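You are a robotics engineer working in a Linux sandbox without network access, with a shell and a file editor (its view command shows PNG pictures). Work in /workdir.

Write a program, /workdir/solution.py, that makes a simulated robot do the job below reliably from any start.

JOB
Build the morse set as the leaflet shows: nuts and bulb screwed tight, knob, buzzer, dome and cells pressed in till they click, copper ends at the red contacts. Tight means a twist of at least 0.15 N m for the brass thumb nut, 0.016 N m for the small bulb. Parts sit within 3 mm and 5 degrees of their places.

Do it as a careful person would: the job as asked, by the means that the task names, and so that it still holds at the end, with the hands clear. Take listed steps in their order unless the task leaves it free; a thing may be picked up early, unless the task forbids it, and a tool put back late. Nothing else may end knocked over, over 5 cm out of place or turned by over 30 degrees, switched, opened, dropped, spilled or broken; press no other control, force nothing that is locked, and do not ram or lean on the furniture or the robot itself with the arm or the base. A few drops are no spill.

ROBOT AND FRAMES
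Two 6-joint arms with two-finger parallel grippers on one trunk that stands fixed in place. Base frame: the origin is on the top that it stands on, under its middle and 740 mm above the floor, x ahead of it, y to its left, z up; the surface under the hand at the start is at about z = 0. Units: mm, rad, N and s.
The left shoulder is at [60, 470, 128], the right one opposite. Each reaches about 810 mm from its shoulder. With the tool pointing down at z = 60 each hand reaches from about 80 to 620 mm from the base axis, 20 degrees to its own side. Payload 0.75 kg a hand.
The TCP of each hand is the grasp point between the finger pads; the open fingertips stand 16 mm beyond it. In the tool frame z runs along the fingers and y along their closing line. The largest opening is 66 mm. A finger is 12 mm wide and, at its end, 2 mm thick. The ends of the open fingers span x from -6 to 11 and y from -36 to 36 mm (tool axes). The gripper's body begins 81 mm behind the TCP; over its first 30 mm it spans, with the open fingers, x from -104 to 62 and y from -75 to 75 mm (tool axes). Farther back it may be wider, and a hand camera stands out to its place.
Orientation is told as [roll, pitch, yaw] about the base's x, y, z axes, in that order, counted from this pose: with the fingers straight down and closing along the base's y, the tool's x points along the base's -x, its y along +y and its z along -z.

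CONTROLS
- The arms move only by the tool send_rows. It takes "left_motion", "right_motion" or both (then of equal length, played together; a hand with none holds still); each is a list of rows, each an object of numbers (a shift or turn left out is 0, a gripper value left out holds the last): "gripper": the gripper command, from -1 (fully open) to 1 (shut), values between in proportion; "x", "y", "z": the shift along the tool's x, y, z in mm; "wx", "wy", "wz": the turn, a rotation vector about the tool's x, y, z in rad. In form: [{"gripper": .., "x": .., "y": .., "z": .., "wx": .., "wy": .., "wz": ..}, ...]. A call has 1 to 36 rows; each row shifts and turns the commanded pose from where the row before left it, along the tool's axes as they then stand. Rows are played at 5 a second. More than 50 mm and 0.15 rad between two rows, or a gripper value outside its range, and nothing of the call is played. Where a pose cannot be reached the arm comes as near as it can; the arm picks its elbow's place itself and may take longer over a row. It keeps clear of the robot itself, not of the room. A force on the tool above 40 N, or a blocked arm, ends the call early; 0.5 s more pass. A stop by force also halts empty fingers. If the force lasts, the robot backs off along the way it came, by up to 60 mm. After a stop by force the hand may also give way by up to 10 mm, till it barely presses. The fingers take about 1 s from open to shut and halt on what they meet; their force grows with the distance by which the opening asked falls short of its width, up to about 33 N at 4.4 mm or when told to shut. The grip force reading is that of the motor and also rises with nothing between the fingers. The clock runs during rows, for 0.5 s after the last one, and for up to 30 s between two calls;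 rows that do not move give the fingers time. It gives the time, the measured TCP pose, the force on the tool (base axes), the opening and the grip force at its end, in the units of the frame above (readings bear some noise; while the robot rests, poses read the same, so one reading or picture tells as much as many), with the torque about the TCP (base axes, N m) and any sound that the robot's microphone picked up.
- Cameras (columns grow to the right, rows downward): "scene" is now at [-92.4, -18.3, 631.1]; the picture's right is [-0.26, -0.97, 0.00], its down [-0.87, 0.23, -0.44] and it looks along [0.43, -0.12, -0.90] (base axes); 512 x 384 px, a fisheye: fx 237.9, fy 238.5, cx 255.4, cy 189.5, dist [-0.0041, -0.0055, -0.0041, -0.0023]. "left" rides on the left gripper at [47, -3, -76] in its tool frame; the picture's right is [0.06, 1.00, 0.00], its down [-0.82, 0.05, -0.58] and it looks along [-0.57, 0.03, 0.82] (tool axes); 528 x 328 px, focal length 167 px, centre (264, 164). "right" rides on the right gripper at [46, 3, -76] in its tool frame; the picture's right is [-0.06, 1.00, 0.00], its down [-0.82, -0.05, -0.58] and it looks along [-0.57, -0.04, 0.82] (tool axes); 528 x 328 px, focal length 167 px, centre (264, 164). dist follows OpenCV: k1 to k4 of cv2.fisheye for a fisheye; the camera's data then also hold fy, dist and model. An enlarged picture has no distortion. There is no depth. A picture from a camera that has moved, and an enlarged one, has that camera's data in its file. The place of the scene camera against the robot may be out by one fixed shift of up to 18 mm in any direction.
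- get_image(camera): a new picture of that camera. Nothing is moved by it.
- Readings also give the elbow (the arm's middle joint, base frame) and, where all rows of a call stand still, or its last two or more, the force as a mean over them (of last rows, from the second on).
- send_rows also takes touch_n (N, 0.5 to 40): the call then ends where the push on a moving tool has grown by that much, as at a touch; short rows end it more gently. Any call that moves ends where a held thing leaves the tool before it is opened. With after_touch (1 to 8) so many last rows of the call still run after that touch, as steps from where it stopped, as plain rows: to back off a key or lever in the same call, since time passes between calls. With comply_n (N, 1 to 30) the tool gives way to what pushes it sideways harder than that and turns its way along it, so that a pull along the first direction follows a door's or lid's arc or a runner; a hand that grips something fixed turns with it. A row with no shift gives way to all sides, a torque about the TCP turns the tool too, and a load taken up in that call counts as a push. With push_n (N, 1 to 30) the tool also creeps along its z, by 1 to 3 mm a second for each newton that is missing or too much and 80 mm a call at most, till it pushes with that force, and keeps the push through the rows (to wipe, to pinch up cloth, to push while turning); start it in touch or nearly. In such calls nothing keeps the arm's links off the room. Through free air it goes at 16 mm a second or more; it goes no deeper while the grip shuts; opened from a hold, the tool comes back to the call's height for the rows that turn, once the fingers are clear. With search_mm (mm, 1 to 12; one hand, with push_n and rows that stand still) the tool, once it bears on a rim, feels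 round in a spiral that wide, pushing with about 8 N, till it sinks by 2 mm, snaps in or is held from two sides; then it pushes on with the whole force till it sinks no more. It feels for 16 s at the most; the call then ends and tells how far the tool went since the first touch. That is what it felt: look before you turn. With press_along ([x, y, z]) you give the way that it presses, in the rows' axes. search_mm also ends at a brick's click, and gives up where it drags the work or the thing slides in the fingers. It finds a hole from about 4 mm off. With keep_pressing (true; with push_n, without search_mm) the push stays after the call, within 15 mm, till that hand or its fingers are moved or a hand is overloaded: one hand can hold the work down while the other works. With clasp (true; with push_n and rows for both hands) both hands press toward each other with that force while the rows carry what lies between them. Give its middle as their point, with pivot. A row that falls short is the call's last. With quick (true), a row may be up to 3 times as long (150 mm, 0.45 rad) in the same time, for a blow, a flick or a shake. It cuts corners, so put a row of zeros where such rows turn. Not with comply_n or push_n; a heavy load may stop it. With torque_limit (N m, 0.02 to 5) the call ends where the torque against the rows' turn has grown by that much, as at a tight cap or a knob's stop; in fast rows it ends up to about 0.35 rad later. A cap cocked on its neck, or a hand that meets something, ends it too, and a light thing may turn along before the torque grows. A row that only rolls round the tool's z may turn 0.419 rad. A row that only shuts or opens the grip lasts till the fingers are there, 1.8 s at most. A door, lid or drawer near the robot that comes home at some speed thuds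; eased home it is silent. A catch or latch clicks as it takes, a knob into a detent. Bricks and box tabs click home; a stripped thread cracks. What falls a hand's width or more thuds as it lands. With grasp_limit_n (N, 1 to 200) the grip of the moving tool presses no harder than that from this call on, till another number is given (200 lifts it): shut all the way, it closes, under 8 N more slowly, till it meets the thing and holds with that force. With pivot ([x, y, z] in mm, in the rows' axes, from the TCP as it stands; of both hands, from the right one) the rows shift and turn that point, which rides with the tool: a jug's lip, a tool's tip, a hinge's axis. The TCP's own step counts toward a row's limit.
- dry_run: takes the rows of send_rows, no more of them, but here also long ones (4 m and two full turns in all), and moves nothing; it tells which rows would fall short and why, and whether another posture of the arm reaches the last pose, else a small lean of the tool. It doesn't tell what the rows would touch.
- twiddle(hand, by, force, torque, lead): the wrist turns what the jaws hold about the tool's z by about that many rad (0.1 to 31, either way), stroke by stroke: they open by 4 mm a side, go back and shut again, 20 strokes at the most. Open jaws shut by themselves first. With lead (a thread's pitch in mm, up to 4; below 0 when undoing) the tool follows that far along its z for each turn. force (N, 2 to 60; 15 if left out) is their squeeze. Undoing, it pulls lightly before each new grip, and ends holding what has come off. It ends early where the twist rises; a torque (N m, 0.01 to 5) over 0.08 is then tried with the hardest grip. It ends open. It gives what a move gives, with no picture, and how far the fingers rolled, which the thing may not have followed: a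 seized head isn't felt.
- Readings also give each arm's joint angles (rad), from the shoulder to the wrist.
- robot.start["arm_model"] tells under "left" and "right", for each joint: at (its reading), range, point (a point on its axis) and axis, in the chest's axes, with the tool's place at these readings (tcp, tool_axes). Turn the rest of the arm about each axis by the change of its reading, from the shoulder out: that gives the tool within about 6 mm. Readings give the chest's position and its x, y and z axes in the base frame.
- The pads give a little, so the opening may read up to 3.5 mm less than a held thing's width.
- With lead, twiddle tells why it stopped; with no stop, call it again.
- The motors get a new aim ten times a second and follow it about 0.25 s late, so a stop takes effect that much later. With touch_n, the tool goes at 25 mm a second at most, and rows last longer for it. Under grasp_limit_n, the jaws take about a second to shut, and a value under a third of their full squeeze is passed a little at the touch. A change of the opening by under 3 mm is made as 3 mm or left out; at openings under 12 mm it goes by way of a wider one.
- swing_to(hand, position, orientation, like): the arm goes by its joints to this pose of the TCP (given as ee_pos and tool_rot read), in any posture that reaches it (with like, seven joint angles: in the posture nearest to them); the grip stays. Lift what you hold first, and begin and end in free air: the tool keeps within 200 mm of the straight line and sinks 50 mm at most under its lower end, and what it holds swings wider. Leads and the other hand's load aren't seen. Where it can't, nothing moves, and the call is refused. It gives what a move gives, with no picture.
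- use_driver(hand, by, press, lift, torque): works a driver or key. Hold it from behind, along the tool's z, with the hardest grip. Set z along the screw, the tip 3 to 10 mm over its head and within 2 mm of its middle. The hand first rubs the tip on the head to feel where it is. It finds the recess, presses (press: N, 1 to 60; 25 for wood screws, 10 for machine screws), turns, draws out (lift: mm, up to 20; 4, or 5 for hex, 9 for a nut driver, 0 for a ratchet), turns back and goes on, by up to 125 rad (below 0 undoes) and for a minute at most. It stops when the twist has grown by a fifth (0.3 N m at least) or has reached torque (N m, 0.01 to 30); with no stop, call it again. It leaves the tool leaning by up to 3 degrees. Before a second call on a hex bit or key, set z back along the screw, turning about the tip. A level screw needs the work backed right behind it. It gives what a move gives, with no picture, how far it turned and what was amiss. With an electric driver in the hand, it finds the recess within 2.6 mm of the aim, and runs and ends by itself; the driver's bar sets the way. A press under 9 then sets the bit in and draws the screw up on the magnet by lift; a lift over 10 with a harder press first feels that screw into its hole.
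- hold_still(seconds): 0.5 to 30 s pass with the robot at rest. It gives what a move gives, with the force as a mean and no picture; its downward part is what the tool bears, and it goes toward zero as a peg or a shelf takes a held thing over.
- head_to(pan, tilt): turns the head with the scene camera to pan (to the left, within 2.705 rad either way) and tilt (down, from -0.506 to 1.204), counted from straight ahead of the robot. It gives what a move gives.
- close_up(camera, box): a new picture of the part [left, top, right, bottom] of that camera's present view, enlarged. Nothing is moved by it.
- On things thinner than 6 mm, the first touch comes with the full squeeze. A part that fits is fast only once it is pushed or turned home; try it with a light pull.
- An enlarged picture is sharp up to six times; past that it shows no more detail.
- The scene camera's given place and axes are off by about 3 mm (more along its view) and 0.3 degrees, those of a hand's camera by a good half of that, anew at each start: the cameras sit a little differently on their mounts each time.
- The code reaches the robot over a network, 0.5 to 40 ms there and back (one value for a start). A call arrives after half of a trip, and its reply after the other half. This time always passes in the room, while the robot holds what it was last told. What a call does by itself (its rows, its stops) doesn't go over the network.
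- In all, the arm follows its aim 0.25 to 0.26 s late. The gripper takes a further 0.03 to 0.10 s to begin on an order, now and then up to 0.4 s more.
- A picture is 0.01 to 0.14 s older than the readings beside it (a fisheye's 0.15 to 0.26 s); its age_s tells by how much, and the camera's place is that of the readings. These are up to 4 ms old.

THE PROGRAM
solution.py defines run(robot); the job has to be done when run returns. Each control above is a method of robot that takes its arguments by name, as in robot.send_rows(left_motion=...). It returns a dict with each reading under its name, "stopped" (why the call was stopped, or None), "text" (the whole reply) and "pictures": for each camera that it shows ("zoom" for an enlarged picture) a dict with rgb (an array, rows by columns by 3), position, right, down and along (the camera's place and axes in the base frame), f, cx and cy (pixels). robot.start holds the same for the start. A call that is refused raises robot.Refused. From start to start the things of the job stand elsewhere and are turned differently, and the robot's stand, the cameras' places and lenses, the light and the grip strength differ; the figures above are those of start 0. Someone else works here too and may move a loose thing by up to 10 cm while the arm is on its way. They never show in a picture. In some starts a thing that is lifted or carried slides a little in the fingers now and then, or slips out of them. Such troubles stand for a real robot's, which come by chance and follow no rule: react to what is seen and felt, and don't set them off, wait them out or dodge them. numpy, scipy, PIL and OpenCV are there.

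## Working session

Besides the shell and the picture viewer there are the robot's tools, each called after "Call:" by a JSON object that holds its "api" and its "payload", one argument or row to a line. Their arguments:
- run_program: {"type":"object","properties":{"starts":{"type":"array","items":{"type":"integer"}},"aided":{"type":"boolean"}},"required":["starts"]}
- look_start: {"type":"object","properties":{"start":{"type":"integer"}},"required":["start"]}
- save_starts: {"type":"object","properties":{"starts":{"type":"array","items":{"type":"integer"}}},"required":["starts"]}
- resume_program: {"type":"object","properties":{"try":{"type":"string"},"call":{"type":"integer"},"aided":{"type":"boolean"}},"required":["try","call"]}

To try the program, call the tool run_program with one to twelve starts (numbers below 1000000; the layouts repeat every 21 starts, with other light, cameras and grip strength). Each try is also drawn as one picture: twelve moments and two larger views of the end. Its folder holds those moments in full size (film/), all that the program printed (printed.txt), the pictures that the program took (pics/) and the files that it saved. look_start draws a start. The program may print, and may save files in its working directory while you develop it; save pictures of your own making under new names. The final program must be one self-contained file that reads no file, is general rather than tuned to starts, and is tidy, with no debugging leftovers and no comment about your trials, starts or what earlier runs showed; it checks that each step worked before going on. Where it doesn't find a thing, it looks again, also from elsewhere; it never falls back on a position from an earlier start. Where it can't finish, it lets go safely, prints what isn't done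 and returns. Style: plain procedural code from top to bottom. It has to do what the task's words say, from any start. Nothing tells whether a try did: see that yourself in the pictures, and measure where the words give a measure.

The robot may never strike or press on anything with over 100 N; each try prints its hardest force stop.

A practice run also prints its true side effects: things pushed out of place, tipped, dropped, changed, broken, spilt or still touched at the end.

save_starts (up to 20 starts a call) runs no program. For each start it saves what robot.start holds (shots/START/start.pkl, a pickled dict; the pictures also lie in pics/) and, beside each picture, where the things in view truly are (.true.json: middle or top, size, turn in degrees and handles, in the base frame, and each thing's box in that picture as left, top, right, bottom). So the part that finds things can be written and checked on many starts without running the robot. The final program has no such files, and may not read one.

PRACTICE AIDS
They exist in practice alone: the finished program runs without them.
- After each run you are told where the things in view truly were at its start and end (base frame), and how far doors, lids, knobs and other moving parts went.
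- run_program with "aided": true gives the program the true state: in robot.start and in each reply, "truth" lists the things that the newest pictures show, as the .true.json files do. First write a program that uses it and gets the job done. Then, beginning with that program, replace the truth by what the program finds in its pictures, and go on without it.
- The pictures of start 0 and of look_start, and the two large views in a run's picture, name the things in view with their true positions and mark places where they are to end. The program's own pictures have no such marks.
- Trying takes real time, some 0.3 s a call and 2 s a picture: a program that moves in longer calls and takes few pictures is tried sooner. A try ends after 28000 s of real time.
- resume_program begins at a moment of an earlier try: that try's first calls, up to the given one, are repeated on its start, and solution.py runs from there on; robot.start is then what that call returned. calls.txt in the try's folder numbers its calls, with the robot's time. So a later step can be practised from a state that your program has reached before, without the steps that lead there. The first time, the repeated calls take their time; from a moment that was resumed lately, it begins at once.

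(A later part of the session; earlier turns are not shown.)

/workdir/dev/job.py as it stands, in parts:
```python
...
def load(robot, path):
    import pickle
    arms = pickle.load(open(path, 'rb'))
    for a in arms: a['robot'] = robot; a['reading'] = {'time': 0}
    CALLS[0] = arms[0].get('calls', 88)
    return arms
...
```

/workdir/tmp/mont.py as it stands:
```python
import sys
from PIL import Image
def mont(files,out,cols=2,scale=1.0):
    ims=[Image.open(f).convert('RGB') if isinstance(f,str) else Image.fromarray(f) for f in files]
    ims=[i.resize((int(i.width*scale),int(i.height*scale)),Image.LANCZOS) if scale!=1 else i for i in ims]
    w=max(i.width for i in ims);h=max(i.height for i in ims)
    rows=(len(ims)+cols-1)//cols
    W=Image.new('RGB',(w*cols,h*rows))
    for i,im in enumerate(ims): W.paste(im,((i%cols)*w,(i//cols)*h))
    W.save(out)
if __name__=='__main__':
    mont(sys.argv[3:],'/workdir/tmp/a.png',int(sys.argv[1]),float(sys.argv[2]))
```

```bash
cd /workdir; cat dev/vis.py
```

```text
import numpy as np
import cv2
from scipy.spatial import ConvexHull
from scipy.spatial.transform import Rotation


# ---------------------------------------------------------------- poses

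def pose(position=(0, 0, 0), rotation=None):
    T = np.eye(4)
    T[:3, 3] = position
    if rotation is not None:
        T[:3, :3] = rotation if np.ndim(rotation) == 2 else Rotation.from_rotvec(rotation).as_matrix()
    return T


def inverse(T):
    return pose(-T[:3, :3].T @ T[:3, 3], T[:3, :3].T)


def apply(T, points):
    return np.asarray(points, float) @ T[:3, :3].T + T[:3, 3]


def nudged(T, step):
    """The pose after a shift and a turn (six numbers) along its own axes."""
    return T @ pose(step[:3], step[3:])


def gap(A, B):
    """The step that takes pose A to pose B."""
    D = inverse(A) @ B
    return np.r_[D[:3, 3], Rotation.from_matrix(D[:3, :3]).as_rotvec()]


def carried(T):
    """Turns a small step of one frame into the step of a frame that is fixed to it at T."""
    back = T[:3, :3].T
    return np.block([[back, back @ np.cross(np.eye(3), T[:3, 3]).T], [np.zeros((3, 3)), back]])


def unit(v):
    v = np.asarray(v, float)
    return v / np.maximum(np.linalg.norm(v, axis=-1, keepdims=True), 1e-12)


def camera_pose(picture):
    axes = np.column_stack([picture['right'], picture['down'], picture['along']])
    return pose(picture['position'], Rotation.from_matrix(axes).as_matrix())


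# ---------------------------------------------------------------- shapes made of convex solids

COLOURS = {'wood': (178, 127, 72), 'table': (168, 148, 108), 'grey': (152, 154, 153), 'brass': (180, 136, 36),
           'dark': (55, 54, 52), 'black': (15, 15, 15), 'white': (220, 214, 202), 'red': (168, 35, 31),
           'green': (55, 95, 52), 'blue': (44, 70, 126), 'copper': (160, 94, 54), 'any': (0, 0, 0)}
MATERIALS = list(COLOURS)
PALETTE = np.array(list(COLOURS.values()), float)
ANY, BRASS, DARK, BLACK = (MATERIALS.index(name) for name in ('any', 'brass', 'dark', 'black'))


def solid(material, corners, trust=1.0, creases=False):
    """A convex solid with its faces and with points all along its edges."""
    corners = np.asarray(corners, float)
    hull = ConvexHull(corners)
    planes = hull.equations
    pairs = [(a, b) for a in range(len(planes)) for b in hull.neighbors[a]
             if a < b and planes[a, :3] @ planes[b, :3] < 1 - 1e-7]
    ends = np.array([sorted(set(hull.simplices[a]) & set(hull.simplices[b])) for a, b in pairs])
    order = np.lexsort(ends.T)
    ends, pairs = ends[order], np.array(pairs)[order]
    start, span = corners[ends[:, 0]], corners[ends[:, 1]] - corners[ends[:, 0]]
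    count = np.ceil(np.linalg.norm(span, axis=1) / 0.937).astype(int)
    edge = np.repeat(np.arange(len(ends)), count)
    part = np.concatenate([(np.arange(n) + 0.5) / n for n in count])
    normals = planes[pairs[edge]][:, :, :3]
    middle = (corners.min(0) + corners.max(0)) / 2
    return {'material': MATERIALS.index(material), 'trust': trust, 'planes': np.unique(planes.round(6), axis=0),
            'middle': middle, 'radius': np.linalg.norm(corners - middle, axis=1).max(), 'corners': corners,
            'points': start[edge] + part[:, None] * span[edge], 'tangents': unit(span)[edge], 'normals': normals,
            'sharp': creases & ((normals[:, 0] * normals[:, 1]).sum(1) < 0.75)}


def box(material, xs, ys, zs, **options):
    return solid(material, [(x, y, z) for x in xs for y in ys for z in zs], **options)


def lathe(material, profile, at=(0, 0), sides=40, **options):
    """A turned solid about an upright axis; the profile lists (radius, height)."""
    turn = np.arange(sides) * 2 * np.pi / sides
    grow = 2 / (1 + np.cos(np.pi / sides))
    return solid(material, [(at[0] + grow * r * np.cos(a), at[1] + grow * r * np.sin(a), z)
                            for r, z in profile for a in turn], **options)


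def disc(material, radius, z, at=(0, 0), **options):
    return lathe(material, [(radius, z - 0.02), (radius, z + 0.02)], at, **options)


def wire(material, path, z, radius):
    solids = []
    for a, b in zip(path, path[1:]):
        side = unit([a[1] - b[1], b[0] - a[0], 0])
        ring = [radius * (np.cos(t) * side + (0, 0, np.sin(t))) for t in np.arange(8) * np.pi / 4]
        solids.append(solid(material, [np.r_[end, z] + r for end in (a, b) for r in ring]))
    return solids


def cast_rays(bodies, rays):
    """For rays from the camera: depth, material and solid of the first hit among (shape, pose) pairs."""
    depth = np.full(len(rays), np.inf)
    material = np.full(len(rays), ANY)
    owner = np.full(len(rays), -1)
    for shape, T in bodies:
        eye, way = inverse(T)[:3, 3], rays @ T[:3, :3]
        heading = unit(way)
        for s in shape:
            to = s['middle'] - eye
            near = np.flatnonzero(to @ to - (heading @ to) ** 2 < s['radius'] ** 2)
            if not len(near):
                continue
            slope = way[near] @ s['planes'][:, :3].T
            slope[np.abs(slope) < 1e-12] = 1e-12
            t = -(s['planes'][:, :3] @ eye + s['planes'][:, 3]) / slope
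            enter, leave = np.where(slope < 0, t, 0).max(1), np.where(slope > 0, t, np.inf).min(1)
            hit = (enter < leave) & (enter < depth[near])
            depth[near[hit]], material[near[hit]], owner[near[hit]] = enter[hit], s['material'], id(s)
    return depth, material, owner


# ---------------------------------------------------------------- fitting a shape to pictures

def project(picture, points):
    return picture['f'] * points[..., :2] / np.maximum(points[..., 2:], 1e-6) + (picture['cx'], picture['cy'])


def rays_at(picture, pixels):
    flat = (np.asarray(pixels, float) - (picture['cx'], picture['cy'])) / picture['f']
    return np.concatenate([flat, np.ones_like(flat[..., :1])], -1)


def colours_at(picture, pixels):
    if 'smooth' not in picture:
        picture['smooth'] = cv2.GaussianBlur(picture['rgb'].astype(np.float32), (0, 0), 0.6)
    return cv2.remap(picture['smooth'], (pixels - 0.5).astype(np.float32), None, cv2.INTER_LINEAR,
                     borderMode=cv2.BORDER_REPLICATE)


def contrast(a, b):
    """The step from colour a to colour b, as brightness and two hues, whatever the light."""
    return (b - a) / (a + b + 30) @ np.array([[0.33, 1, -0.5], [0.34, 0, 1], [0.33, -1, -0.5]], np.float32)


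def outline(picture, shape, T, others=(), spacing=4.0):
    """Points on the shape's edges that this picture should show, with the colour step across each."""
    eye = inverse(T)[:3, 3]
    chosen = []
    for number, s in enumerate(shape):
        if s['trust'] > 0:
            facing = np.einsum('nij,nj->ni', s['normals'], eye - s['points']) > 0
            keep = np.flatnonzero((facing[:, 0] != facing[:, 1]) | (s['sharp'] & facing[:, 0]))
            chosen.append(np.column_stack([s['points'][keep], s['tangents'][keep],
                                           np.tile((number, s['trust']), (len(keep), 1)), keep]))
    chosen = np.concatenate(chosen)
    seen = apply(T, chosen[:, :3])
    pixels = project(picture, seen)
    along = project(picture, seen + 0.1 * chosen[:, 3:6] @ T[:3, :3].T) - pixels
    size = picture['rgb'].shape[1::-1]
    keep = np.flatnonzero((seen[:, 2] > 15) & (pixels > 4).all(1) & (pixels < np.subtract(size, 4)).all(1)
                          & (np.linalg.norm(along, axis=1) > 0.02 * picture['f'] / np.abs(seen[:, 2])))
    across = unit(along)[:, ::-1] * (1, -1)
    cells = np.column_stack([pixels // (spacing, spacing) , chosen[:, 6], chosen[:, 2] // 1.5])[keep]
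    keep = keep[np.unique(cells, axis=0, return_index=True)[1]]
    chosen, seen, pixels, across = chosen[keep], seen[keep], pixels[keep], across[keep]
    reach = np.maximum(1.0, 0.25 * picture['f'] / seen[:, 2:]) * across
    rays = rays_at(picture, np.concatenate([pixels - reach, pixels + reach, pixels]))
    depth, material, owner = (v.reshape(3, -1) for v in cast_rays([(shape, T), *others], rays))
    own = owner[:2] == np.array([id(s) for s in shape])[chosen[:, 6].astype(int)]
    alike = material[0] == material[1]
    keep = own.any(0) & (depth[2] > seen[:, 2] - 1.0) & (own.all(0) | ~alike)
    step = contrast(PALETTE[material[0]], PALETTE[material[1]])
    step[(material[:2] == BRASS).any(0), 0] *= 0.4
    step[alike | (material[:2] == ANY).any(0)] = 0
    return {'points': chosen[keep, :3], 'pixels': pixels[keep], 'across': across[keep], 'step': unit(step[keep]),
            'trust': chosen[keep, 7] * np.where(alike[keep], 0.5, 1), 'solid': chosen[keep, 6].astype(int),
            'index': chosen[keep, 8].astype(int), 'depth': seen[keep, 2]}


def edge_strength(change, step):
    expected = step.any(-1)
    return np.where(expected, (change * step).sum(-1), np.linalg.norm(change, axis=-1))


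def find_edges(picture, marks, reach):
    """For each outline point: how far across the picture's edge lies (pixels), and how clear it is."""
    offsets = np.arange(-np.ceil(reach) - 3, np.ceil(reach) + 3.1, 0.5)
    line = marks['pixels'][:, None] + offsets[:, None] * marks['across'][:, None]
    side = marks['across'][:, None, ::-1] * (1, -1)
    profile = sum(colours_at(picture, line + k * side) for k in (-1, 0, 1)) / 3
    before, after = profile[:, :-4], profile[:, 4:]
    strength = edge_strength(contrast(before, after), marks['step'][:, None])
    steep = strength * (before + after + 30).mean(-1)
    offsets = offsets[2:-2]
    peak = (steep[:, 1:-1] >= steep[:, :-2]) & (steep[:, 1:-1] > steep[:, 2:])
    merit = peak * np.tanh(strength[:, 1:-1] / 0.25) * np.exp(-0.7 * (offsets[1:-1] / reach) ** 2)
    best, row = merit.argmax(1) + 1, np.arange(len(merit))
    low, mid, high = (steep[row, best + k] for k in (-1, 0, 1))
    shift = offsets[best] + 0.25 * np.clip((high - low) / np.maximum(2 * mid - low - high, 1e-6), -1, 1)
    return shift, np.clip((strength[row, best] - 0.025) / 0.08, 0, 1) * (merit.max(1) > 0)


def edge_slopes(picture, marks, T):
    """How each outline point moves across its edge for each of the six steps of the pose."""
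    seen = apply(T, marks['points'])
    lean = -(marks['across'] * seen[:, :2]).sum(1) / seen[:, 2]
    pull = (np.column_stack([marks['across'], lean]) * picture['f'] / seen[:, 2:]) @ T[:3, :3]
    return np.column_stack([pull, np.cross(marks['points'], pull)])


def fit_shape(pictures, shape, guess, spread, others=(), reaches=(4, 2, 1, 0.6, 0.6), start=None):
    """Fits a shape's pose in the camera's frame to pictures from one place.

    spread is the covariance of the guess; reaches are the search widths in mm.
    Gives the pose, the share of its outline that was found, and the fit's information matrix."""
    T = guess if start is None else start
    prior = np.linalg.inv(spread)
    share, information = 0.0, np.zeros((6, 6))
    for reach in reaches:
        slopes, shifts, weights, noise, width, trust = [], [], [], [], [], []
        for picture in pictures:
            marks = outline(picture, shape, T, others)
            if len(marks['points']):
                scale = picture['f'] / marks['depth']
                pixels = max(1.5, reach * np.median(scale))
                shift, clear = find_edges(picture, marks, pixels)
                slopes.append(edge_slopes(picture, marks, T))
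                shifts.append(shift)
                weights.append(clear * marks['trust'])
                trust.append(marks['trust'])
                noise.append(np.hypot(0.45, 0.12 * scale))
                width.append(np.full(len(shift), pixels))
        if not slopes:
            return T, 0.0, information
        J, shift, weight, noise, width, trust = map(np.concatenate, (slopes, shifts, weights, noise, width, trust))
        step, offset = np.zeros(6), gap(guess, T)
        for soften in (1.0, 0.7, 0.5, 0.35, 0.25, 0.2):
            scale = np.maximum(noise, soften * width)
            w = weight / (1 + ((shift - J @ step) / scale) ** 2) ** 2 / (2 * np.maximum(noise, 0.1 * width)) ** 2
            information = J.T @ (w[:, None] * J)
            step = np.linalg.solve(information + prior, J.T @ (w * shift) - prior @ offset)
        share = ((weight > 0.3 * trust) * trust * (np.abs(shift - J @ step) < 2.2 * noise)).sum() / trust.sum()
        T = nudged(T, step)
    return T, share, information


def slide_shape(picture, shape, T, reach, others=(), stride=1.5):
    """The pose after the shift across the view, of up to reach pixels, that fits best; and its score."""
    marks = outline(picture, shape, T, others)
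    if len(marks['points']) < 8:
        return T, 0.0
    some = np.linspace(0, len(marks['points']) - 1, min(250, len(marks['points']))).astype(int)
    grid = np.arange(-reach, reach + 0.1, stride)
    shifts = np.stack(np.meshgrid(grid, grid), -1).reshape(-1, 2)
    at, across = marks['pixels'][some, None] + shifts, 1.3 * stride * marks['across'][some, None]
    change = contrast(colours_at(picture, at - across), colours_at(picture, at + across))
    score = marks['trust'][some] @ np.tanh(edge_strength(change, marks['step'][some, None]) / 0.2)
    middle = marks['pixels'][some].mean(0)
    turn = np.cross(unit(rays_at(picture, middle)), unit(rays_at(picture, middle + shifts[score.argmax()])))
    return pose(rotation=turn) @ T, score.max() / marks['trust'][some].sum()
```

```bash
cd /workdir; cat dev/find.py dev/plan.py; cat tmp/res.sh tmp/lg.sh tmp/sn.py; cat solution.py
```

```text
from see import *

# ---------------------------------------------------------------- finding things on the table

GRID = 2.0
TABLE = np.stack(np.meshgrid(np.arange(-60, 520, GRID), np.arange(-560, 560, GRID), indexing='ij'), -1)


def likeness(colours):
    """How much each colour looks like each material, from 0 to 1."""
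    def features(rgb):
        return np.log(rgb + 20) @ np.array([[0.15, 1, 0], [0.15, -1, 0.8], [0.15, 0, -0.8]])

    a, b = features(colours.astype(np.float32)), features(PALETTE)
    distance = (a ** 2).sum(-1)[..., None] - 2 * a @ b.T + (b ** 2).sum(-1)
    weights = np.exp(-distance / 0.04)
    weights[..., [DARK, BLACK]] = weights[..., [DARK, BLACK]].max(-1, keepdims=True)
    return (weights / np.maximum(weights.max(-1, keepdims=True), 0.05)).astype(np.float32)


def margin_in(picture, points):
    """How many pixels inside the picture's border these points lie."""
    pixels = project(picture, apply(inverse(picture['pose']), points))
    return np.minimum(pixels, picture['rgb'].shape[1::-1] - pixels).min(-1), pixels


def top_view(pictures, height):
    """The materials at this height, seen from straight above; later pictures cover earlier ones."""
    points = np.concatenate([TABLE, np.full_like(TABLE[..., :1], height)], -1)
    view = np.zeros(points.shape, np.float32)
    for picture in pictures:
        margin, pixels = margin_in(picture, points)
        view[margin > 2] = colours_at(picture, pixels)[margin > 2]
    return likeness(view)


def stencils(shape, rest):
    """For each material a filter that answers to the shape from above, and against more of the same around it."""
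    half = int(np.linalg.norm(corners_of(shape, rest)[:, :2], axis=1).max() / GRID) + 6
    steps = np.arange(-half, half + 1) * GRID
    flat = np.stack(np.meshgrid(steps, steps, indexing='ij'), -1).reshape(-1, 2)
    depth, material, _ = cast_rays([(shape, pose((0, 0, -5000)) @ rest)], np.column_stack([flat / 5000, -np.ones(len(flat))]))
    material, inside = material.reshape(2 * half + 1, -1), np.isfinite(depth).reshape(2 * half + 1, -1).astype(np.uint8)
    counts = np.bincount(material[material != ANY])
    band = cv2.dilate(inside, np.ones((9, 9))) > cv2.dilate(inside, np.ones((3, 3)))
    filters = {m: (material == m) / np.sqrt(counts[m]) / np.sqrt(counts).sum() for m in np.flatnonzero(counts > 0.02 * counts.sum())}
    filters[counts.argmax()] = filters[counts.argmax()] - 0.7 * band / band.sum()
    return filters


def candidates(view, shape, rest, turns, count, allowed=True):
    """The places and turns at which the top view looks most like the shape."""
    filters, scores = stencils(shape, rest), []
    for turn in turns:
        score = 0
        for material, stencil in filters.items():
            middle = (len(stencil) - 1) / 2
            spin = cv2.getRotationMatrix2D((middle, middle), np.degrees(turn), 1)
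            score = score + cv2.filter2D(view[..., material], -1, cv2.warpAffine(stencil, spin, stencil.shape),
                                         borderType=cv2.BORDER_CONSTANT)
        scores.append(score)
    best, which = np.max(scores, 0) * allowed, np.argmax(scores, 0)
    found = []
    for _ in range(count):
        cell = np.unravel_index(best.argmax(), best.shape)
        found.append((best[cell], pose((*TABLE[cell], 0), (0, 0, turns[which[cell]])) @ rest))
        best[np.linalg.norm(TABLE - TABLE[cell], axis=-1) < 20] = -1
    return found


def agreement(picture, shape, T, others):
    """How far the picture shows the shape's colours where it should."""
    pixels = project(picture, apply(T, np.concatenate([s['corners'] for s in shape])))
    spots = np.stack(np.meshgrid(*np.linspace(pixels.min(0), pixels.max(0), 40).T), -1)
    _, material, owner = cast_rays([(shape, T), *others], rays_at(picture, spots.reshape(-1, 2)))
    own = np.isin(owner, [id(s) for s in shape]) & (material != ANY)
    alike = likeness(colours_at(picture, spots)).reshape(len(own), -1)
    return alike[own, material[own]].mean() if own.any() else 0.0


def confirm(pictures, shape, guess, around, height_doubt=2):
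    """Fits a candidate in the picture that shows it best; gives its merit and its pose."""
    picture = max(pictures, key=lambda p: min(margin_in(p, corners_of(shape, guess))[0].min(), 5) * p['f'])
    to_camera = inverse(picture['pose'])
    others = [(body, to_camera @ T) for body, T in around]
    level = carried(pose(rotation=guess[:3, :3]))
    T = slide_shape(picture, shape, to_camera @ guess, 6, others, 1.0)[0]
    T, share, _ = fit_shape([picture], shape, to_camera @ guess, level @ scatter((10, 10, height_doubt), (0.3, 0.3, 8)) @ level.T,
                            others, (4, 3, 2, 1.5), T)
    return share * agreement(picture, shape, T, others), picture['pose'] @ T


def heading(T):
    return np.arctan2(T[1, 0], T[0, 0])


def upright(T):
    return pose(T[:3, 3], (0, 0, heading(T)))


def clearance(bodies, others):
    """About how near the edges and middles of these bodies come to the others; below 0 they overlap."""
    points = np.concatenate([apply(T, np.r_[s['points'][::3], [s['middle']]]) for shape, T in bodies for s in shape])
    least = 30.0
    for shape, T in others:
        local = apply(inverse(T), points)
        for s in shape:
            near = local[np.linalg.norm(local - s['middle'], axis=1) < s['radius'] + least]
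            if len(near):
                least = min(least, (near @ s['planes'][:, :3].T + s['planes'][:, 3]).max(1).min())
    return least


def on_board(scene, T):
    return (np.abs(apply(inverse(board_pose(scene['place'])), T[:3, 3])[:2]) < (124, 84)).all()


def fixtures(scene):
    board = board_pose(scene['place'])
    return [(BARE_BOARD, board), (LEAFLET, scene['leaflet'])] + with_fitted(scene, board)


def scene_pictures(robot):
    """Three enlarged pictures from the head that cover the work's part of the table."""
    robot.head_to(pan=0, tilt=1.2)
    whole, pictures = robot.get_image(camera='scene')['pictures']['scene'], []
    for y in (260, -290, 0):
        ray = apply(inverse(camera_pose(whole)), (170, y, 10))
        middle = whole['f'] * np.arctan2(np.hypot(*ray[:2]), ray[2]) * unit(ray[:2]) + (whole['cx'], whole['cy'])
        window = np.r_[middle - 70, middle + 70].round().astype(int).tolist()
        pictures.append(robot.close_up(camera='scene', box=window)['pictures']['zoom'])
        pictures[-1]['pose'] = camera_pose(pictures[-1])
    CALLS[0] += 5  # DEV
    return pictures


def find_board(scene, pictures):
    """Finds the board and the leaflet. The board's apparent size tells how high the camera truly is."""
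    guesses = candidates(top_view(pictures, BOARD_TOP), BARE_BOARD, np.eye(4), np.radians(np.arange(0, 360, 5)), 3)
    merit, board = max((confirm(pictures, BARE_BOARD, T, [], 12) for _, T in guesses), key=lambda found: found[0])
    note('scene board', merit, board[:3, 3], np.degrees(heading(board)))
    if merit < 0.5:
        return False
    for picture in pictures:
        picture['pose'] = raised(picture['pose'], -board[2, 3])
    scene['place'] = np.r_[board[:2, 3], heading(board)]
    scene['leaflet'] = candidates(top_view(pictures, 0), LEAFLET_FOOT, np.eye(4), np.radians(np.arange(-40, 41, 2)), 1)[0][1]
    return True


def find_parts(scene, pictures):
    """Lists the loose parts that these pictures show."""
    behind = apply(inverse(scene['leaflet']), np.concatenate([TABLE, 0 * TABLE[..., :1]], -1))
    allowed = (behind[..., 0] < 0) | (np.abs(behind[..., 1]) > 260)
    for middle, radius in ROBOT_FEET:
        allowed &= np.linalg.norm(TABLE - middle, axis=-1) > radius
    wanted = [kind(name) for name in SEATS if name not in scene['fitted']]
    around, found = fixtures(scene), []
    for sort in dict.fromkeys(wanted):
        shape, rest = SHAPES[sort], pose(PARTS[sort]['rest'] * UP)
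        heights = corners_of(shape, rest)[:, 2]
        view = top_view(pictures, 0.7 * heights.max() + 0.3 * heights.min())
        turns = np.radians(np.arange(0, 360, PARTS[sort]['turn step']))
        for _, guess in candidates(view, shape, rest, turns, 12 if len(turns) == 1 else 5, allowed):
            if on_board(scene, guess):
                eye = pictures[-1]['pose'][:3, 3]
                guess[:3, 3] += (guess[:3, 3] - eye) * (BOARD_TOP - heights.min()) / (guess[2, 3] - eye[2])
            for flip in (0, np.pi)[:1 + (PARTS[sort]['alike'] == 1)]:
                found.append((*confirm(pictures, shape, guess @ pose(rotation=(0, 0, flip)), around), sort))
    scene['loose'] = []
    for merit, T, sort in sorted(found, key=lambda f: -f[0]):
        if merit > 0.4 and sort in wanted and clearance([(SHAPES[sort], T)], around) > -3:
            note('scene', sort, merit, T[:3, 3], np.degrees(heading(T)))
            scene['loose'].append({'kind': sort, 'pose': upright(T)})
            around.append((SHAPES[sort], T))
            wanted.remove(sort)
from find import *

# ---------------------------------------------------------------- choosing grasps and ways

RELAY = (12, -14)  # a free spot on the board, where a part can wait for the other hand or for a better grasp


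def turned(T, angle):
    return T @ pose(rotation=(0, 0, angle))


def obstacles(scene, apart_from=None):
    return fixtures(scene) + [(SHAPES[thing['kind']], thing['pose']) for thing in scene['loose'] if thing is not apart_from]


def safe_height(arm, held=None):
    """The height of the hand at which it and its load pass over everything."""
    bodies = [body for body in obstacles(arm['scene']) if body[0] is not LEAFLET]
    highest = max(42, *(corners_of(*body)[:, 2].max() for body in bodies))
    held = held or arm['held']
    return highest + 16 + max(16, corners_of(SHAPES[kind(held[0])], held[1])[:, 2].max() if held else 0)


def dry_run(arm, path):
    """Whether the robot can follow these joint angles without meeting itself."""
    some = np.linspace(0, len(path) - 1, min(len(path), 30)).round().astype(int)
    poses = [arm['sent']] + [forward(arm, path[k] + arm['lead'].mean(0))[0] for k in some]
    rows = [as_row(gap(a, b)) for a, b in zip(poses, poses[1:])]
    CALLS[0] += 1  # DEV
    try:
        text = arm['robot'].dry_run(**{arm['hand'] + '_motion': rows})['text']
    except arm['robot'].Refused as refusal:
        note('dry run refused', refusal)
        return False
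    if 'fall short' in text: note('   dry run', text[:300].replace('\n', ' '))  # DEV
    return 'fall short' not in text


def route(arm, target, height, then=()):
    """Joint angles up to this height, across and down to the target, and on through the poses of then; or None."""
    here = hand_pose(arm)
    start, end = (raised(T, max(0, height - T[2, 3])) for T in (here, target))
    ways = [[]]
    if np.linalg.norm(here[:2, 3] - target[:2, 3]) < 25 and np.abs(gap(here, target)[3:]).max() < 0.3:
        start, end = raised(here, max(0, target[2, 3] - here[2, 3])), target
    else:
        middle = (start[:3, 3] + end[:3, 3]) / 2
        out = np.r_[max(middle[0], 200), middle[1:]]
        ways += [[pointing_down(out)], [pose(out, start[:3, :3]), pose(out, end[:3, :3])]]
    for way in ways:
        stops = [(start, 12)] + [(T, 35) for T in [*way, end]] + [(target, 10)]
        legs = [leg for leg, last in zip(stops, [(here,)] + stops) if np.abs(gap(last[0], leg[0])).max() > 1e-3]
        try:
            path = path_through(arm, arm['joints'], legs or [(target, 2)])
            more = [joint_path(arm, path[-1], T, 30)[-1] for T in then]
        except Trouble:
            continue
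        if dry_run(arm, path[::len(path) // 20 + 1] + path[-1:] + more):
            return path
    return None


def travel(arm, target, opening=None):
    settle_aim(arm)
    path = route(arm, target, safe_height(arm))
    if path is None:
        raise Trouble('there is no way there')
    follow(arm, path, opening)


def park(arm):
    spot = pointing_down((290, 480 if arm['hand'] == 'left' else -480, 230))
    if np.linalg.norm(hand_pose(arm)[:3, 3] - spot[:3, 3]) > 30:
        travel(arm, spot)


def awkwardness(arm, T, opening, around, preferred):
    """How poorly this pose suits the hand; infinite where it is out of reach or too close to something."""
    height = max(0, safe_height(arm) + 12 - T[2, 3])
    joints = [joints_for(arm, U) for U in (T, raised(T, height))]
    if not all(within_reach(arm, U, q, 0.05) for U, q in zip((T, raised(T, height)), joints)):
        return np.inf
    room = clearance([(finger_shape(opening) + GRIPPER_BODY, T)], around)
    yaw = np.angle(np.exp(1j * (heading(T @ pose(rotation=DOWN)) - preferred)))
    return np.inf if room < 1 else abs(yaw) + 0.4 * max(0, 7 - room) + 3 * max(0, 0.7 - joints[0][2])


def workable(arm, T):
    """Whether the hand can get to this pose and has some room around it."""
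    around = [pose((x, y, 0)) @ T for x, y in ((6, 0), (0, 6), (-6, 0), (0, -6))]
    return route(arm, raised(T, 30), safe_height(arm) + 12, around) is not None


def plan_transfer(arms, thing, goal, pitches, preferred):
    """The best way to take the thing to the goal: an arm, its grasp, and the thing's poses at both ends; or None."""
    part = PARTS[thing['kind']]
    around = obstacles(arms[0]['scene'], thing)
    turns = 2 * np.pi * np.arange(part['alike']) / part['alike']
    for pitch in pitches:
        options = []
        for arm in arms:
            for flip in (0, np.pi)[:1 + (part['alike'] == 1)]:
                grasp = pointing_down((part['along'], 0, part['tips']), flip, pitch) @ pose((-part['aside'], 0, -16))
                ends = []
                for T, yaw in ((thing['pose'], preferred), (goal, 1.0 * (part['fix'] == 'screw'))):
                    T = pose(T[:3, 3]) if len(turns) > 2 else T
                    costs = [(awkwardness(arm, turned(T, a) @ grasp, part['open'], around, yaw), turned(T, a)) for a in turns]
                    ends.append(sorted((c for c in costs if c[0] < np.inf), key=lambda c: c[0]))
                if all(ends):
                    options.append((ends[0][0][0] + ends[1][0][0], arm, grasp, ends))
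        for _, arm, grasp, ends in sorted(options, key=lambda option: option[0]):
            chosen = [next((T for _, T in end if workable(arm, T @ grasp)), None) for end in ends]
            if all(T is not None for T in chosen):
                return arm, grasp, *chosen
    return None
#!/bin/bash
# res.sh RUN STEP: make solution.py resume from the dump before STEP
d=$(ls -d /workdir/runs/$1*|head -1)
cat > /workdir/solution.py <<EOT
import sys; sys.path.insert(0,'/workdir/dev')
from job import *
def run(robot):
    arms=load(robot,'$d/$2.pkl')
    for name in SEATS:
        if name not in arms[0]['scene']['fitted']:
            dump(arms,name); fit_part(arms,name,0)
    for arm in arms: park(arm)
EOT
grep STEP $d/log.txt
#!/bin/bash
# lg.sh RUN FROM_PATTERN [N]: compact log
f=$(ls -d /workdir/runs/$1*|head -1)/log.txt
sed -n "/$2/,\$p" $f | grep -v "snap\|  errors\|swing_to" | sed 's/ sd \[.*//; s/send_rows //; s/, /,/g' | cut -c1-150 | head -${3:-150}
import sys,glob
sys.path.insert(0,'/workdir/tmp')
from mont import mont
d=glob.glob('/workdir/runs/%03d_*'%int(sys.argv[1]))[0]
ids=[]
for a in sys.argv[4:]:
    ids+=list(range(int(a.split('-')[0]),int(a.split('-')[1])+1)) if '-' in a else [int(a)]
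mont([d+'/snap/%03d.jpg'%i for i in ids],'/workdir/tmp/a.png',int(sys.argv[2]),float(sys.argv[3]))
import sys; sys.path.insert(0,'/workdir/dev')
from job import *
def run(robot):
    arms=load(robot,'/workdir/runs/032_start1/nut1.pkl')
    for name in SEATS:
        if name not in arms[0]['scene']['fitted']:
            dump(arms,name); fit_part(arms,name,0)
    for arm in arms: park(arm)
```

```bash
cd /workdir; grep -n "STEP\|stroke\|twist\|PLAN\|fitted" runs/034_start1/log.txt | cut -c1-150 | head -120; wc -l runs/034_start1/calls.txt; head -5 runs/034_start1/calls.txt; tail -3 runs/034_start1/calls.txt
```

```text
1:STEP nut 1 call 88 time 0 0
2:PLAN nut 1 left direct [0.0, 60.0]
50:strokes 1.051 1.2 -2.4
60:  fitted [-0.11, 0.02, 5.78, 1.24, 0.95, 0.02]
68:  stroke 0 twist 0.102 True [188.17, -14.43, -1.53]
76:  fitted [-0.06, -0.06, 5.1, 0.99, 0.46, 0.08]
84:  stroke 1 twist 0.081 True [188.43, -13.71, -1.52]
92:  fitted [-0.57, 0.01, 5.03, 2.0, 0.56, 0.03]
100:  stroke 2 twist 0.043 True [186.61, -13.62, -1.54]
108:  fitted [-0.31, -0.03, 3.98, 1.45, 0.51, -0.12]
116:  stroke 3 twist 0.056 True [184.46, -13.88, -1.54]
124:  fitted [0.46, -0.16, 2.48, 0.24, 0.26, -0.01]
131:  stroke 4 twist 0.059 True [185.22, -12.2, -1.53]
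139:  fitted [0.21, 0.08, 2.54, 1.4, 0.42, 0.0]
147:  stroke 5 twist 0.083 True [185.55, -10.62, -1.53]
155:  fitted [-0.58, -0.01, 2.77, 1.87, 0.73, 0.15]
163:  stroke 6 twist 0.038 True [184.14, -10.24, -1.55]
171:  fitted [-0.23, -0.18, 1.63, 1.13, 0.76, -0.09]
179:  stroke 7 twist 0.062 True [185.14, -8.31, -1.55]
187:  fitted [0.02, -0.06, 0.74, 1.05, 0.48, -0.08]
195:  stroke 8 twist 0.127 True [185.86, -7.43, -1.55]
203:  fitted [-0.74, -0.17, 1.08, 1.85, 1.17, 0.04]
212:  stroke 9 twist 0.037 False [184.03, -6.9, -1.56]
220:  fitted [-0.65, 0.94, 0.45, 1.17, 0.27, -0.04]
230:    twist 0.235 24.1 [-0.27, -0.06, 0.19]
232:    twist 0.28 24.1 [0.3, -0.01, 0.18]
241:  fitted [-0.65, 0.62, 0.16, 0.82, 0.11, -0.01]
242:STEP nut 2 call 213 time 342.1 0
243:PLAN nut 2 left direct [0.0, 60.0]
292:strokes 1.05 1.2 -2.4
302:  fitted [-1.01, -0.43, 5.65, 1.07, 0.8, 0.08]
309:  stroke 0 twist 0.054 True [183.87, -4.55, -1.56]
317:  fitted [-0.49, -0.06, 5.79, 1.29, 1.22, -0.03]
325:  stroke 1 twist 0.102 True [181.8, -4.7, -1.58]
333:  fitted [-1.68, -0.34, 5.61, 1.21, 1.12, -0.21]
341:  stroke 2 twist 0.094 True [182.69, -2.26, -1.57]
349:  fitted [0.35, -0.05, 3.73, -0.1, 0.92, -0.07]
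357:  stroke 3 twist 0.129 True [181.4, -1.57, -1.59]
365:  fitted [-1.06, -0.55, 4.06, 0.27, 1.4, -0.09]
373:  stroke 4 twist 0.059 True [180.68, -0.59, -1.59]
381:  fitted [-0.52, 0.11, 3.23, 0.88, 1.25, -0.02]
389:  stroke 5 twist 0.073 True [180.3, 0.32, -1.59]
397:  fitted [-0.44, -0.37, 2.89, 0.3, 0.96, 0.02]
405:  stroke 6 twist 0.083 True [179.37, 1.08, -1.61]
413:  fitted [-0.64, -0.02, 3.71, -0.0, -0.42, 0.1]
421:  stroke 7 twist 0.051 True [178.73, 1.39, -1.63]
429:  fitted [-0.62, -0.01, 1.69, 0.53, 1.31, -0.01]
437:  stroke 8 twist 0.05 True [177.68, 1.79, -1.62]
445:  fitted [-0.74, -0.26, 0.53, 0.81, 1.18, -0.04]
454:  stroke 9 twist 0.04 False [176.76, 1.37, -1.62]
462:  fitted [0.03, 1.22, 0.55, 0.93, 0.36, 0.03]
472:    twist 0.208 24.1 [0.28, -0.04, 0.15]
474:    twist 0.256 24.1 [0.3, -0.06, 0.16]
476:    twist 0.286 24.1 [0.32, -0.07, 0.17]
485:  fitted [-0.14, 0.5, 0.16, 0.98, 0.49, -0.04]
486:STEP knob call 340 time 553.5 0
487:PLAN knob left direct [0.0, 0.0]
541:  fitted [0.33, 0.04, 0.12, 0.78, -0.49, -0.06]
542:STEP buzzer call 369 time 592.1 0
719:PLAN buzzer right relay [0.0, 0.0]
860:PLAN buzzer right direct [0.0, 0.0]
935:  fitted [-0.2, -0.03, 0.89, -0.1, 0.65, 0.07]
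936:STEP bulb call 704 time 612.4 733.1
937:PLAN bulb right direct [0.0, 60.0]
724 runs/034_start1/calls.txt
1 0.7 s swing_to
2 1.4 s swing_to
3 2.2 s swing_to
4 2.2 s dry_run
5 5.3 s send_rows
722 767.3 s send_rows
723 767.3 s get_image
724 767.3 s close_up
```

```bash
cd /workdir; tmp/lg.sh 034 'STEP bulb' 80; grep snap runs/034_start1/log.txt | tail -8
```

```text
STEP bulb call 704 time 612.4 733.1
PLAN bulb right direct [0.0,60.0]
   #709 r 26  t 740.3 [96.76,-297.91,96.02] w 66.0 F [0.1,1.1,2.1]
bulb 0.917 [-0.78,-1.25,1.86,0.01,-0.0,0.36]
   #711 r 13  t 743.4 [96.73,-299.53,61.23] w 30.0 F [0.3,-1.3,-2.8]
bulb 0.714 [0.17,-0.35,0.1,-0.02,-0.0,0.38]
   #713 r 18  t 747.6 [96.78,-299.86,39.29] w 30.0 F [0.4,4.7,-2.6]
  error [0.02,0.73,1.29]
   #714 r 5  t 749.1 [96.59,-299.59,39.28] w 30.0 F [1.0,5.0,-3.3]
  error [-0.17,1.0,1.28]
   #715 r 5  t 750.6 [97.38,-299.97,39.68] w 30.0 F [-0.2,-1.1,-3.0]
  error [0.63,0.63,1.67]
   #716 r 6  t 752.3 [97.6,-299.76,38.49] w 30.0 F [1.5,5.6,-2.6]
  error [0.85,0.83,0.49]
   #717 r 2  t 753.2 [98.7,-299.83,38.59] w 30.0 F [-0.5,1.0,-2.2]
   #718 r 3 {'grasp_limit_n': 13} t 755.3 [99.1,-299.63,38.69] w 12.2 F [0.9,1.7,0.5]
   #719 r 24  t 760.6 [98.89,-301.38,103.72] w 12.2 F [-0.5,-3.0,-1.3]
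   #722 r 27  t 767.3 [203.54,-90.29,74.1] w 12.2 F [-0.9,-1.1,-1.8]
board 0.934 [0.29,-0.41,0.27,-0.1,0.14,-0.14]
bulb 0.441 [-0.43,0.05,-0.06,-0.01,0.02,-0.0]
bulb 0.427 [-1.7,-0.09,0.14,-0.06,2.88,0.01]
   #699 r send_rows 5  t 727.1 [209.39, -28.87, 42.75] w 28.5 F [0.9, 2.6, 24.1] heard: snap
      snap 111 board
      snap 112 buzzer
      snap 113 bulb
      snap 114 bulb
      snap 115 board
      snap 116 bulb
      snap 117 bulb
```

```bash
cd /workdir; sed -n '542,560p;712,722p' runs/034_start1/log.txt | cut -c1-330; python tmp/sn.py 34 2 0.8 113 114 115 116
```

```text
STEP buzzer call 369 time 592.1 0
   dry run right hand would fall short: row 13, 14, 15, 16, 17, 18, 19, 20 (row 13: the arm would meet the other arm; short by 8.0 mm and 0.0 rad; no clear posture reaches the last pose from here; it does with the tool turned by [-0.192, 0.192, 0.0] rad about the base axes)
   dry run right hand would fall short: row 16, 17, 18, 19, 20, 21, 22, 23 (row 16: the arm would meet the other arm; short by 9.0 mm and 0.0 rad; no clear posture reaches the last pose from here; it does with the tool turned by [-0.192, 0.192, 0.0] rad about the base axes)
   dry run right hand would fall short: row 13, 14, 15, 16, 17, 18, 19 (row 13: the arm would meet the other arm; short by 5.0 mm and 0.0 rad; no clear posture reaches the last pose from here; it does with the tool turned by [-0.192, 0.192, 0.0] rad about the base axes)
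   dry run right hand would fall short: row 13, 14, 15, 16, 17, 18, 19, 20 (row 13: the arm would meet the other arm; short by 8.0 mm and 0.0 rad; no clear posture reaches the last pose from here; it does with the tool turned by [-0.227, 0.14, 0.0] rad about the base axes)
   dry run right hand would fall short: row 16, 17, 18, 19, 20, 21, 22, 23 (row 16: the arm would meet the other arm; short by 9.0 mm and 0.0 rad; no clear posture reaches the last pose from here; it does with the tool turned by [-0.227, 0.14, 0.0] rad about the base axes)
   dry run right hand would fall short: row 15, 16, 17, 18, 19, 20 (row 15: the arm would meet the other arm; short by 13.0 mm and 0.0 rad; no clear posture reaches the last pose from here; it does with the tool turned by [-0.227, 0.14, 0.0] rad about the base axes)
   dry run right hand would fall short: row 13, 14, 15, 16, 17, 18, 19, 20 (row 13: the arm would meet the other arm; short by 8.0 mm and 0.0 rad; no clear posture reaches the last pose from here; it does with the tool turned by [-0.244, 0.07, 0.0] rad about the base axes)
   dry run right hand would fall short: row 16, 17, 18, 19, 20, 21, 22, 23 (row 16: the arm would meet the other arm; short by 9.0 mm and 0.0 rad; no clear posture reaches the last pose from here; it does with the tool turned by [-0.244, 0.07, 0.0] rad about the base axes)
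   dry run right hand would fall short: row 14, 15, 16, 17, 18, 19, 20 (row 14: the arm would meet the other arm; short by 4.0 mm and 0.0 rad; no clear posture reaches the last pose from here; it does with the tool turned by [-0.244, 0.07, 0.0] rad about the base axes)
   dry run right hand would fall short: row 12, 13, 14, 15, 16, 17, 18, 19, 20 (row 12: the arm would meet the other arm; short by 3.0 mm and 0.0 rad; no clear posture reaches the last pose from here; it does with the tool turned by [-0.227, 0.14, 0.0] rad about the base axes)
   dry run right hand would fall short: row 15, 16, 17, 18, 19, 20, 21, 22, 23 (row 15: the arm would meet the other arm; short by 3.0 mm and 0.0 rad; no clear posture reaches the last pose from here; it does with the tool turned by [-0.227, 0.14, 0.0] rad about the base axes)
   dry run right hand would fall short: row 16, 17, 18, 19, 20, 21, 22 (row 16: the arm would meet the other arm; short by 11.0 mm and 0.0 rad; no clear posture reaches the last pose from here; it does with the tool turned by [-0.227, 0.14, 0.0] rad about the base axes)
   dry run right hand would fall short: row 14, 15, 16, 17, 18, 19, 20, 21 (row 14: the arm would meet the other arm; short by 4.0 mm and 0.0 rad; no clear posture reaches the last pose from here; it does with the tool turned by [-0.122, 0.227, 0.0] rad about the base axes)
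   dry run right hand would fall short: row 18, 19, 20, 21, 22, 23, 24, 25 (row 18: the arm would meet the other arm; short by 8.0 mm and 0.0 rad; no clear posture reaches the last pose from here; it does with the tool turned by [-0.122, 0.227, 0.0] rad about the base axes)
   dry run right hand would fall short: row 16, 17, 18, 19, 20, 21, 22 (row 16: the arm would meet the other arm; short by 11.0 mm and 0.0 rad; no clear posture reaches the last pose from here; it does with the tool turned by [-0.122, 0.227, 0.0] rad about the base axes)
   dry run right hand would fall short: row 16, 17, 18, 20, 21, 22 (row 16: the arm would meet the other arm; short by 6.0 mm and 0.0 rad; no clear posture reaches the last pose from here; it does with the tool turned by [0.0, 0.262, 0.0] rad about the base axes)
   dry run right hand would fall short: row 13, 14, 15, 16, 17, 18, 19, 20 (row 13: the arm would meet the other arm; short by 3.0 mm and 0.0 rad; no clear posture reaches the last pose from here; it does with the tool turned by [0.0, 0.262, 0.0] rad about the base axes)
   dry run right hand would fall short: row 17, 18, 19, 20, 21, 22, 23 (row 17: the arm would meet the other arm; short by 10.0 mm and 0.0 rad; no clear posture reaches the last pose from here; it does with the tool turned by [0.0, 0.262, 0.0] rad about the base axes)
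   dry run right hand would fall short: row 19, 20 (row 19: the arm would meet the other arm; short by 6.0 mm and 0.0 rad; another posture of the arm reaches the last pose)
   dry run right hand would fall short: row 12, 13, 14, 15, 16, 17, 18, 19, 20 (row 12: the arm would meet the other arm; short by 3.0 mm and 0.0 rad; no clear posture reaches the last pose from here; it does with the tool turned by [-0.192, 0.105, 0.14] rad about the base axes)
   dry run right hand would fall short: row 16, 17, 18, 19, 20, 21, 22, 23, 24 (row 16: the arm would meet the other arm; short by 9.0 mm and 0.0 rad; no clear posture reaches the last pose from here; it does with the tool turned by [-0.192, 0.105, 0.14] rad about the base axes)
   dry run right hand would fall short: row 15, 16, 17, 18, 19, 20, 21 (row 15: the arm would meet the other arm; short by 14.0 mm and 0.0 rad; no clear posture reaches the last pose from here; it does with the tool turned by [-0.192, 0.105, 0.14] rad about the base axes)
   dry run right hand would fall short: row 10, 11, 12, 13, 14, 15, 16, 17, 18, 19, 20 (row 10: the arm would meet the other arm; short by 19.0 mm and 0.07 rad; no clear posture reaches the last pose from here; it does with the tool turned by [0.087, 0.227, 0.105] rad about the base axes)
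   dry run right hand would fall short: row 13, 14, 15, 16, 17, 18, 19, 20, 21, 22, 23, 24 (row 13: the arm would meet the other arm; short by 10.0 mm and 0.052 rad; no clear posture reaches the last pose from here; it does with the tool turned by [0.087, 0.227, 0.105] rad about the base axes)
   dry run right hand would fall short: row 13, 14, 15, 16, 17, 18, 19, 20, 21 (row 13: the arm would meet the other arm; short by 19.0 mm and 0.0 rad; no clear posture reaches the last pose from here; it does with the tool turned by [0.087, 0.227, 0.105] rad about the base axes)
PLAN buzzer right relay [0.0, 0.0]
   #553 l swing_to 0  t 605.0 [117.82, -76.2, 74.88] w 45.5 F [1.1, -9.6, 3.8]
   #555 l send_rows 34  t 612.4 [289.45, 480.82, 232.05] w 45.5 F [6.2, 1.4, 3.0]
   #557 r send_rows 23  t 617.5 [174.7, -35.2, 103.7] w 66.0 F [1.1, 4.9, -0.1]
```

View /workdir/tmp/a.png

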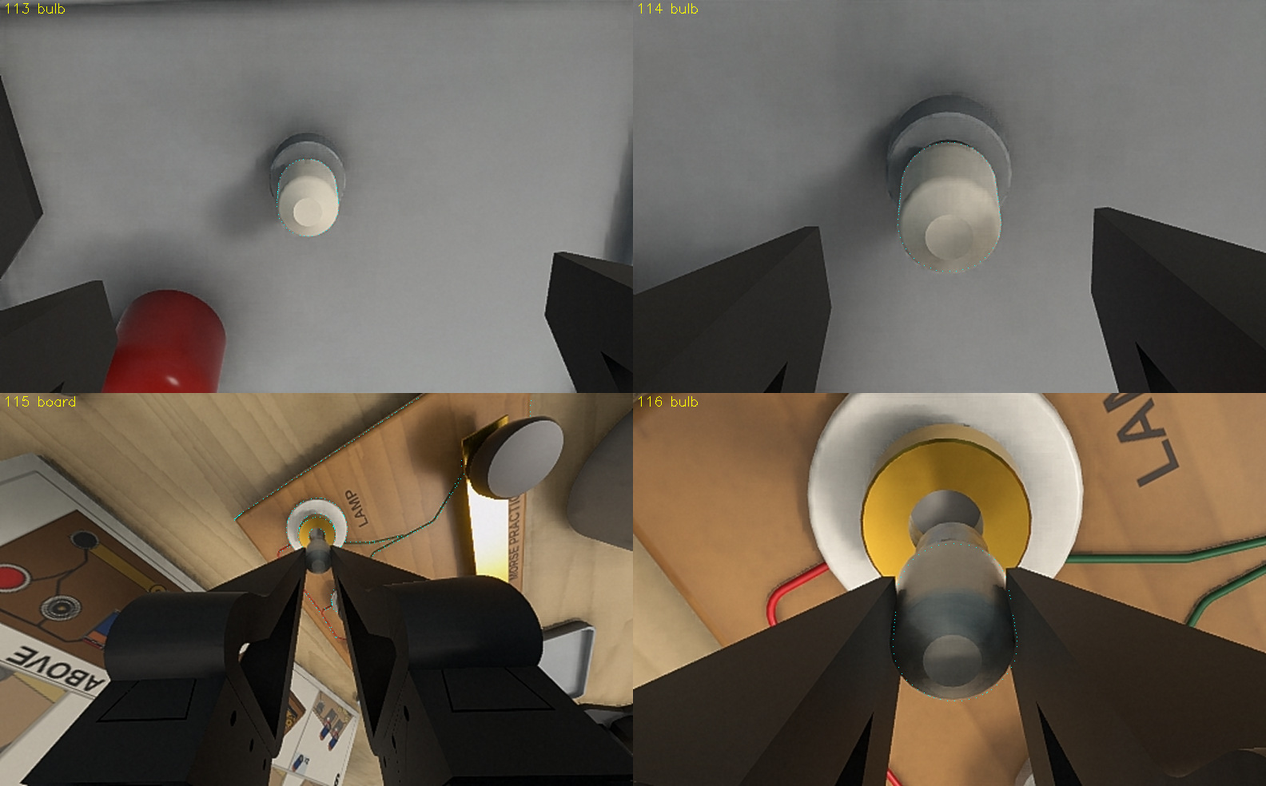

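```bash
cd /workdir; ls runs/034_start1/pics | tail -8; cat dev/dbg.py; cat tmp/mont.py; cat runs/034_start1/pics/$(ls runs/034_start1/pics | tail -2 | head -1)
```

```text
759_zoom.json
759_zoom.png
761_zoom.json
761_zoom.png
773_right.json
773_right.png
774_zoom.json
774_zoom.png
import pickle,sys
sys.path.insert(0,'/workdir/tmp')
from mont import mont
from vis import *
import vis
def draw(picture,bodies,scale=2,others=()):
    im=cv2.resize(picture["rgb"],None,fx=scale,fy=scale,interpolation=cv2.INTER_CUBIC)
    for i,(sh,T) in enumerate(bodies):
        m=outline(picture,sh,T,[b for j,b in enumerate(bodies) if j!=i]+list(others))
        for p in m['pixels']:
            x,y=(p*scale).astype(int); im[y:y+2,x:x+2]=[(0,255,255),(255,0,255),(0,255,0),(255,255,0),(255,255,255)][i%5]
    return im
def spread(mm,deg): return np.diag(np.r_[np.broadcast_to(mm,3),np.radians(np.broadcast_to(deg,3))]**2)
def stations(path):
    D=pickle.load(open(path+'/data.pkl','rb'))
    S=[]
    for d in D['data']:
        if S and S[-1]['cam']==d['cam'] and S[-1]['r']['time']==d['r']['time']: S[-1]['pics'].append(d['pic'])
        else: S.append(dict(cam=d['cam'],r=d['r'],cmd=d['cmd'],pics=[d['pic']],tag=d['tag']))
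    return S,D['arm']
import sys
from PIL import Image
def mont(files,out,cols=2,scale=1.0):
    ims=[Image.open(f).convert('RGB') if isinstance(f,str) else Image.fromarray(f) for f in files]
    ims=[i.resize((int(i.width*scale),int(i.height*scale)),Image.LANCZOS) if scale!=1 else i for i in ims]
    w=max(i.width for i in ims);h=max(i.height for i in ims)
    rows=(len(ims)+cols-1)//cols
    W=Image.new('RGB',(w*cols,h*rows))
    for i,im in enumerate(ims): W.paste(im,((i%cols)*w,(i//cols)*h))
    W.save(out)
if __name__=='__main__':
    mont(sys.argv[3:],'/workdir/tmp/a.png',int(sys.argv[1]),float(sys.argv[2]))
{"position": [181.3, -129.2, 152.6], "right": [-0.8444, 0.5354, -0.0191], "down": [0.4297, 0.6979, 0.5731], "along": [0.3201, 0.4757, -0.8193], "f": 758.3, "cx": 259.4, "cy": 314.2, "age_s": 0.125}
```

```bash
cd /workdir; cat > tmp/pic.py <<'E'
import json,glob,cv2,numpy as np
def pic(run,n):
    d=glob.glob('/workdir/runs/%03d_*'%run)[0] if isinstance(run,int) else run
    f=glob.glob(d+'/pics/%03d_*.png'%n)[0]
    p=json.load(open(f[:-3]+'json')); p['rgb']=cv2.imread(f)[...,::-1].copy(); return p
E
python - <<'E'
import sys; sys.path[:0]=['dev','tmp']
from pic import *
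from mont import mont
a=pic(34,774)['rgb'][60:300,170:360]; b=pic(34,761)['rgb'][60:300,170:360]
mont([a,b],'tmp/a.png',2,3.3)
E
```

```text
(no output)
```

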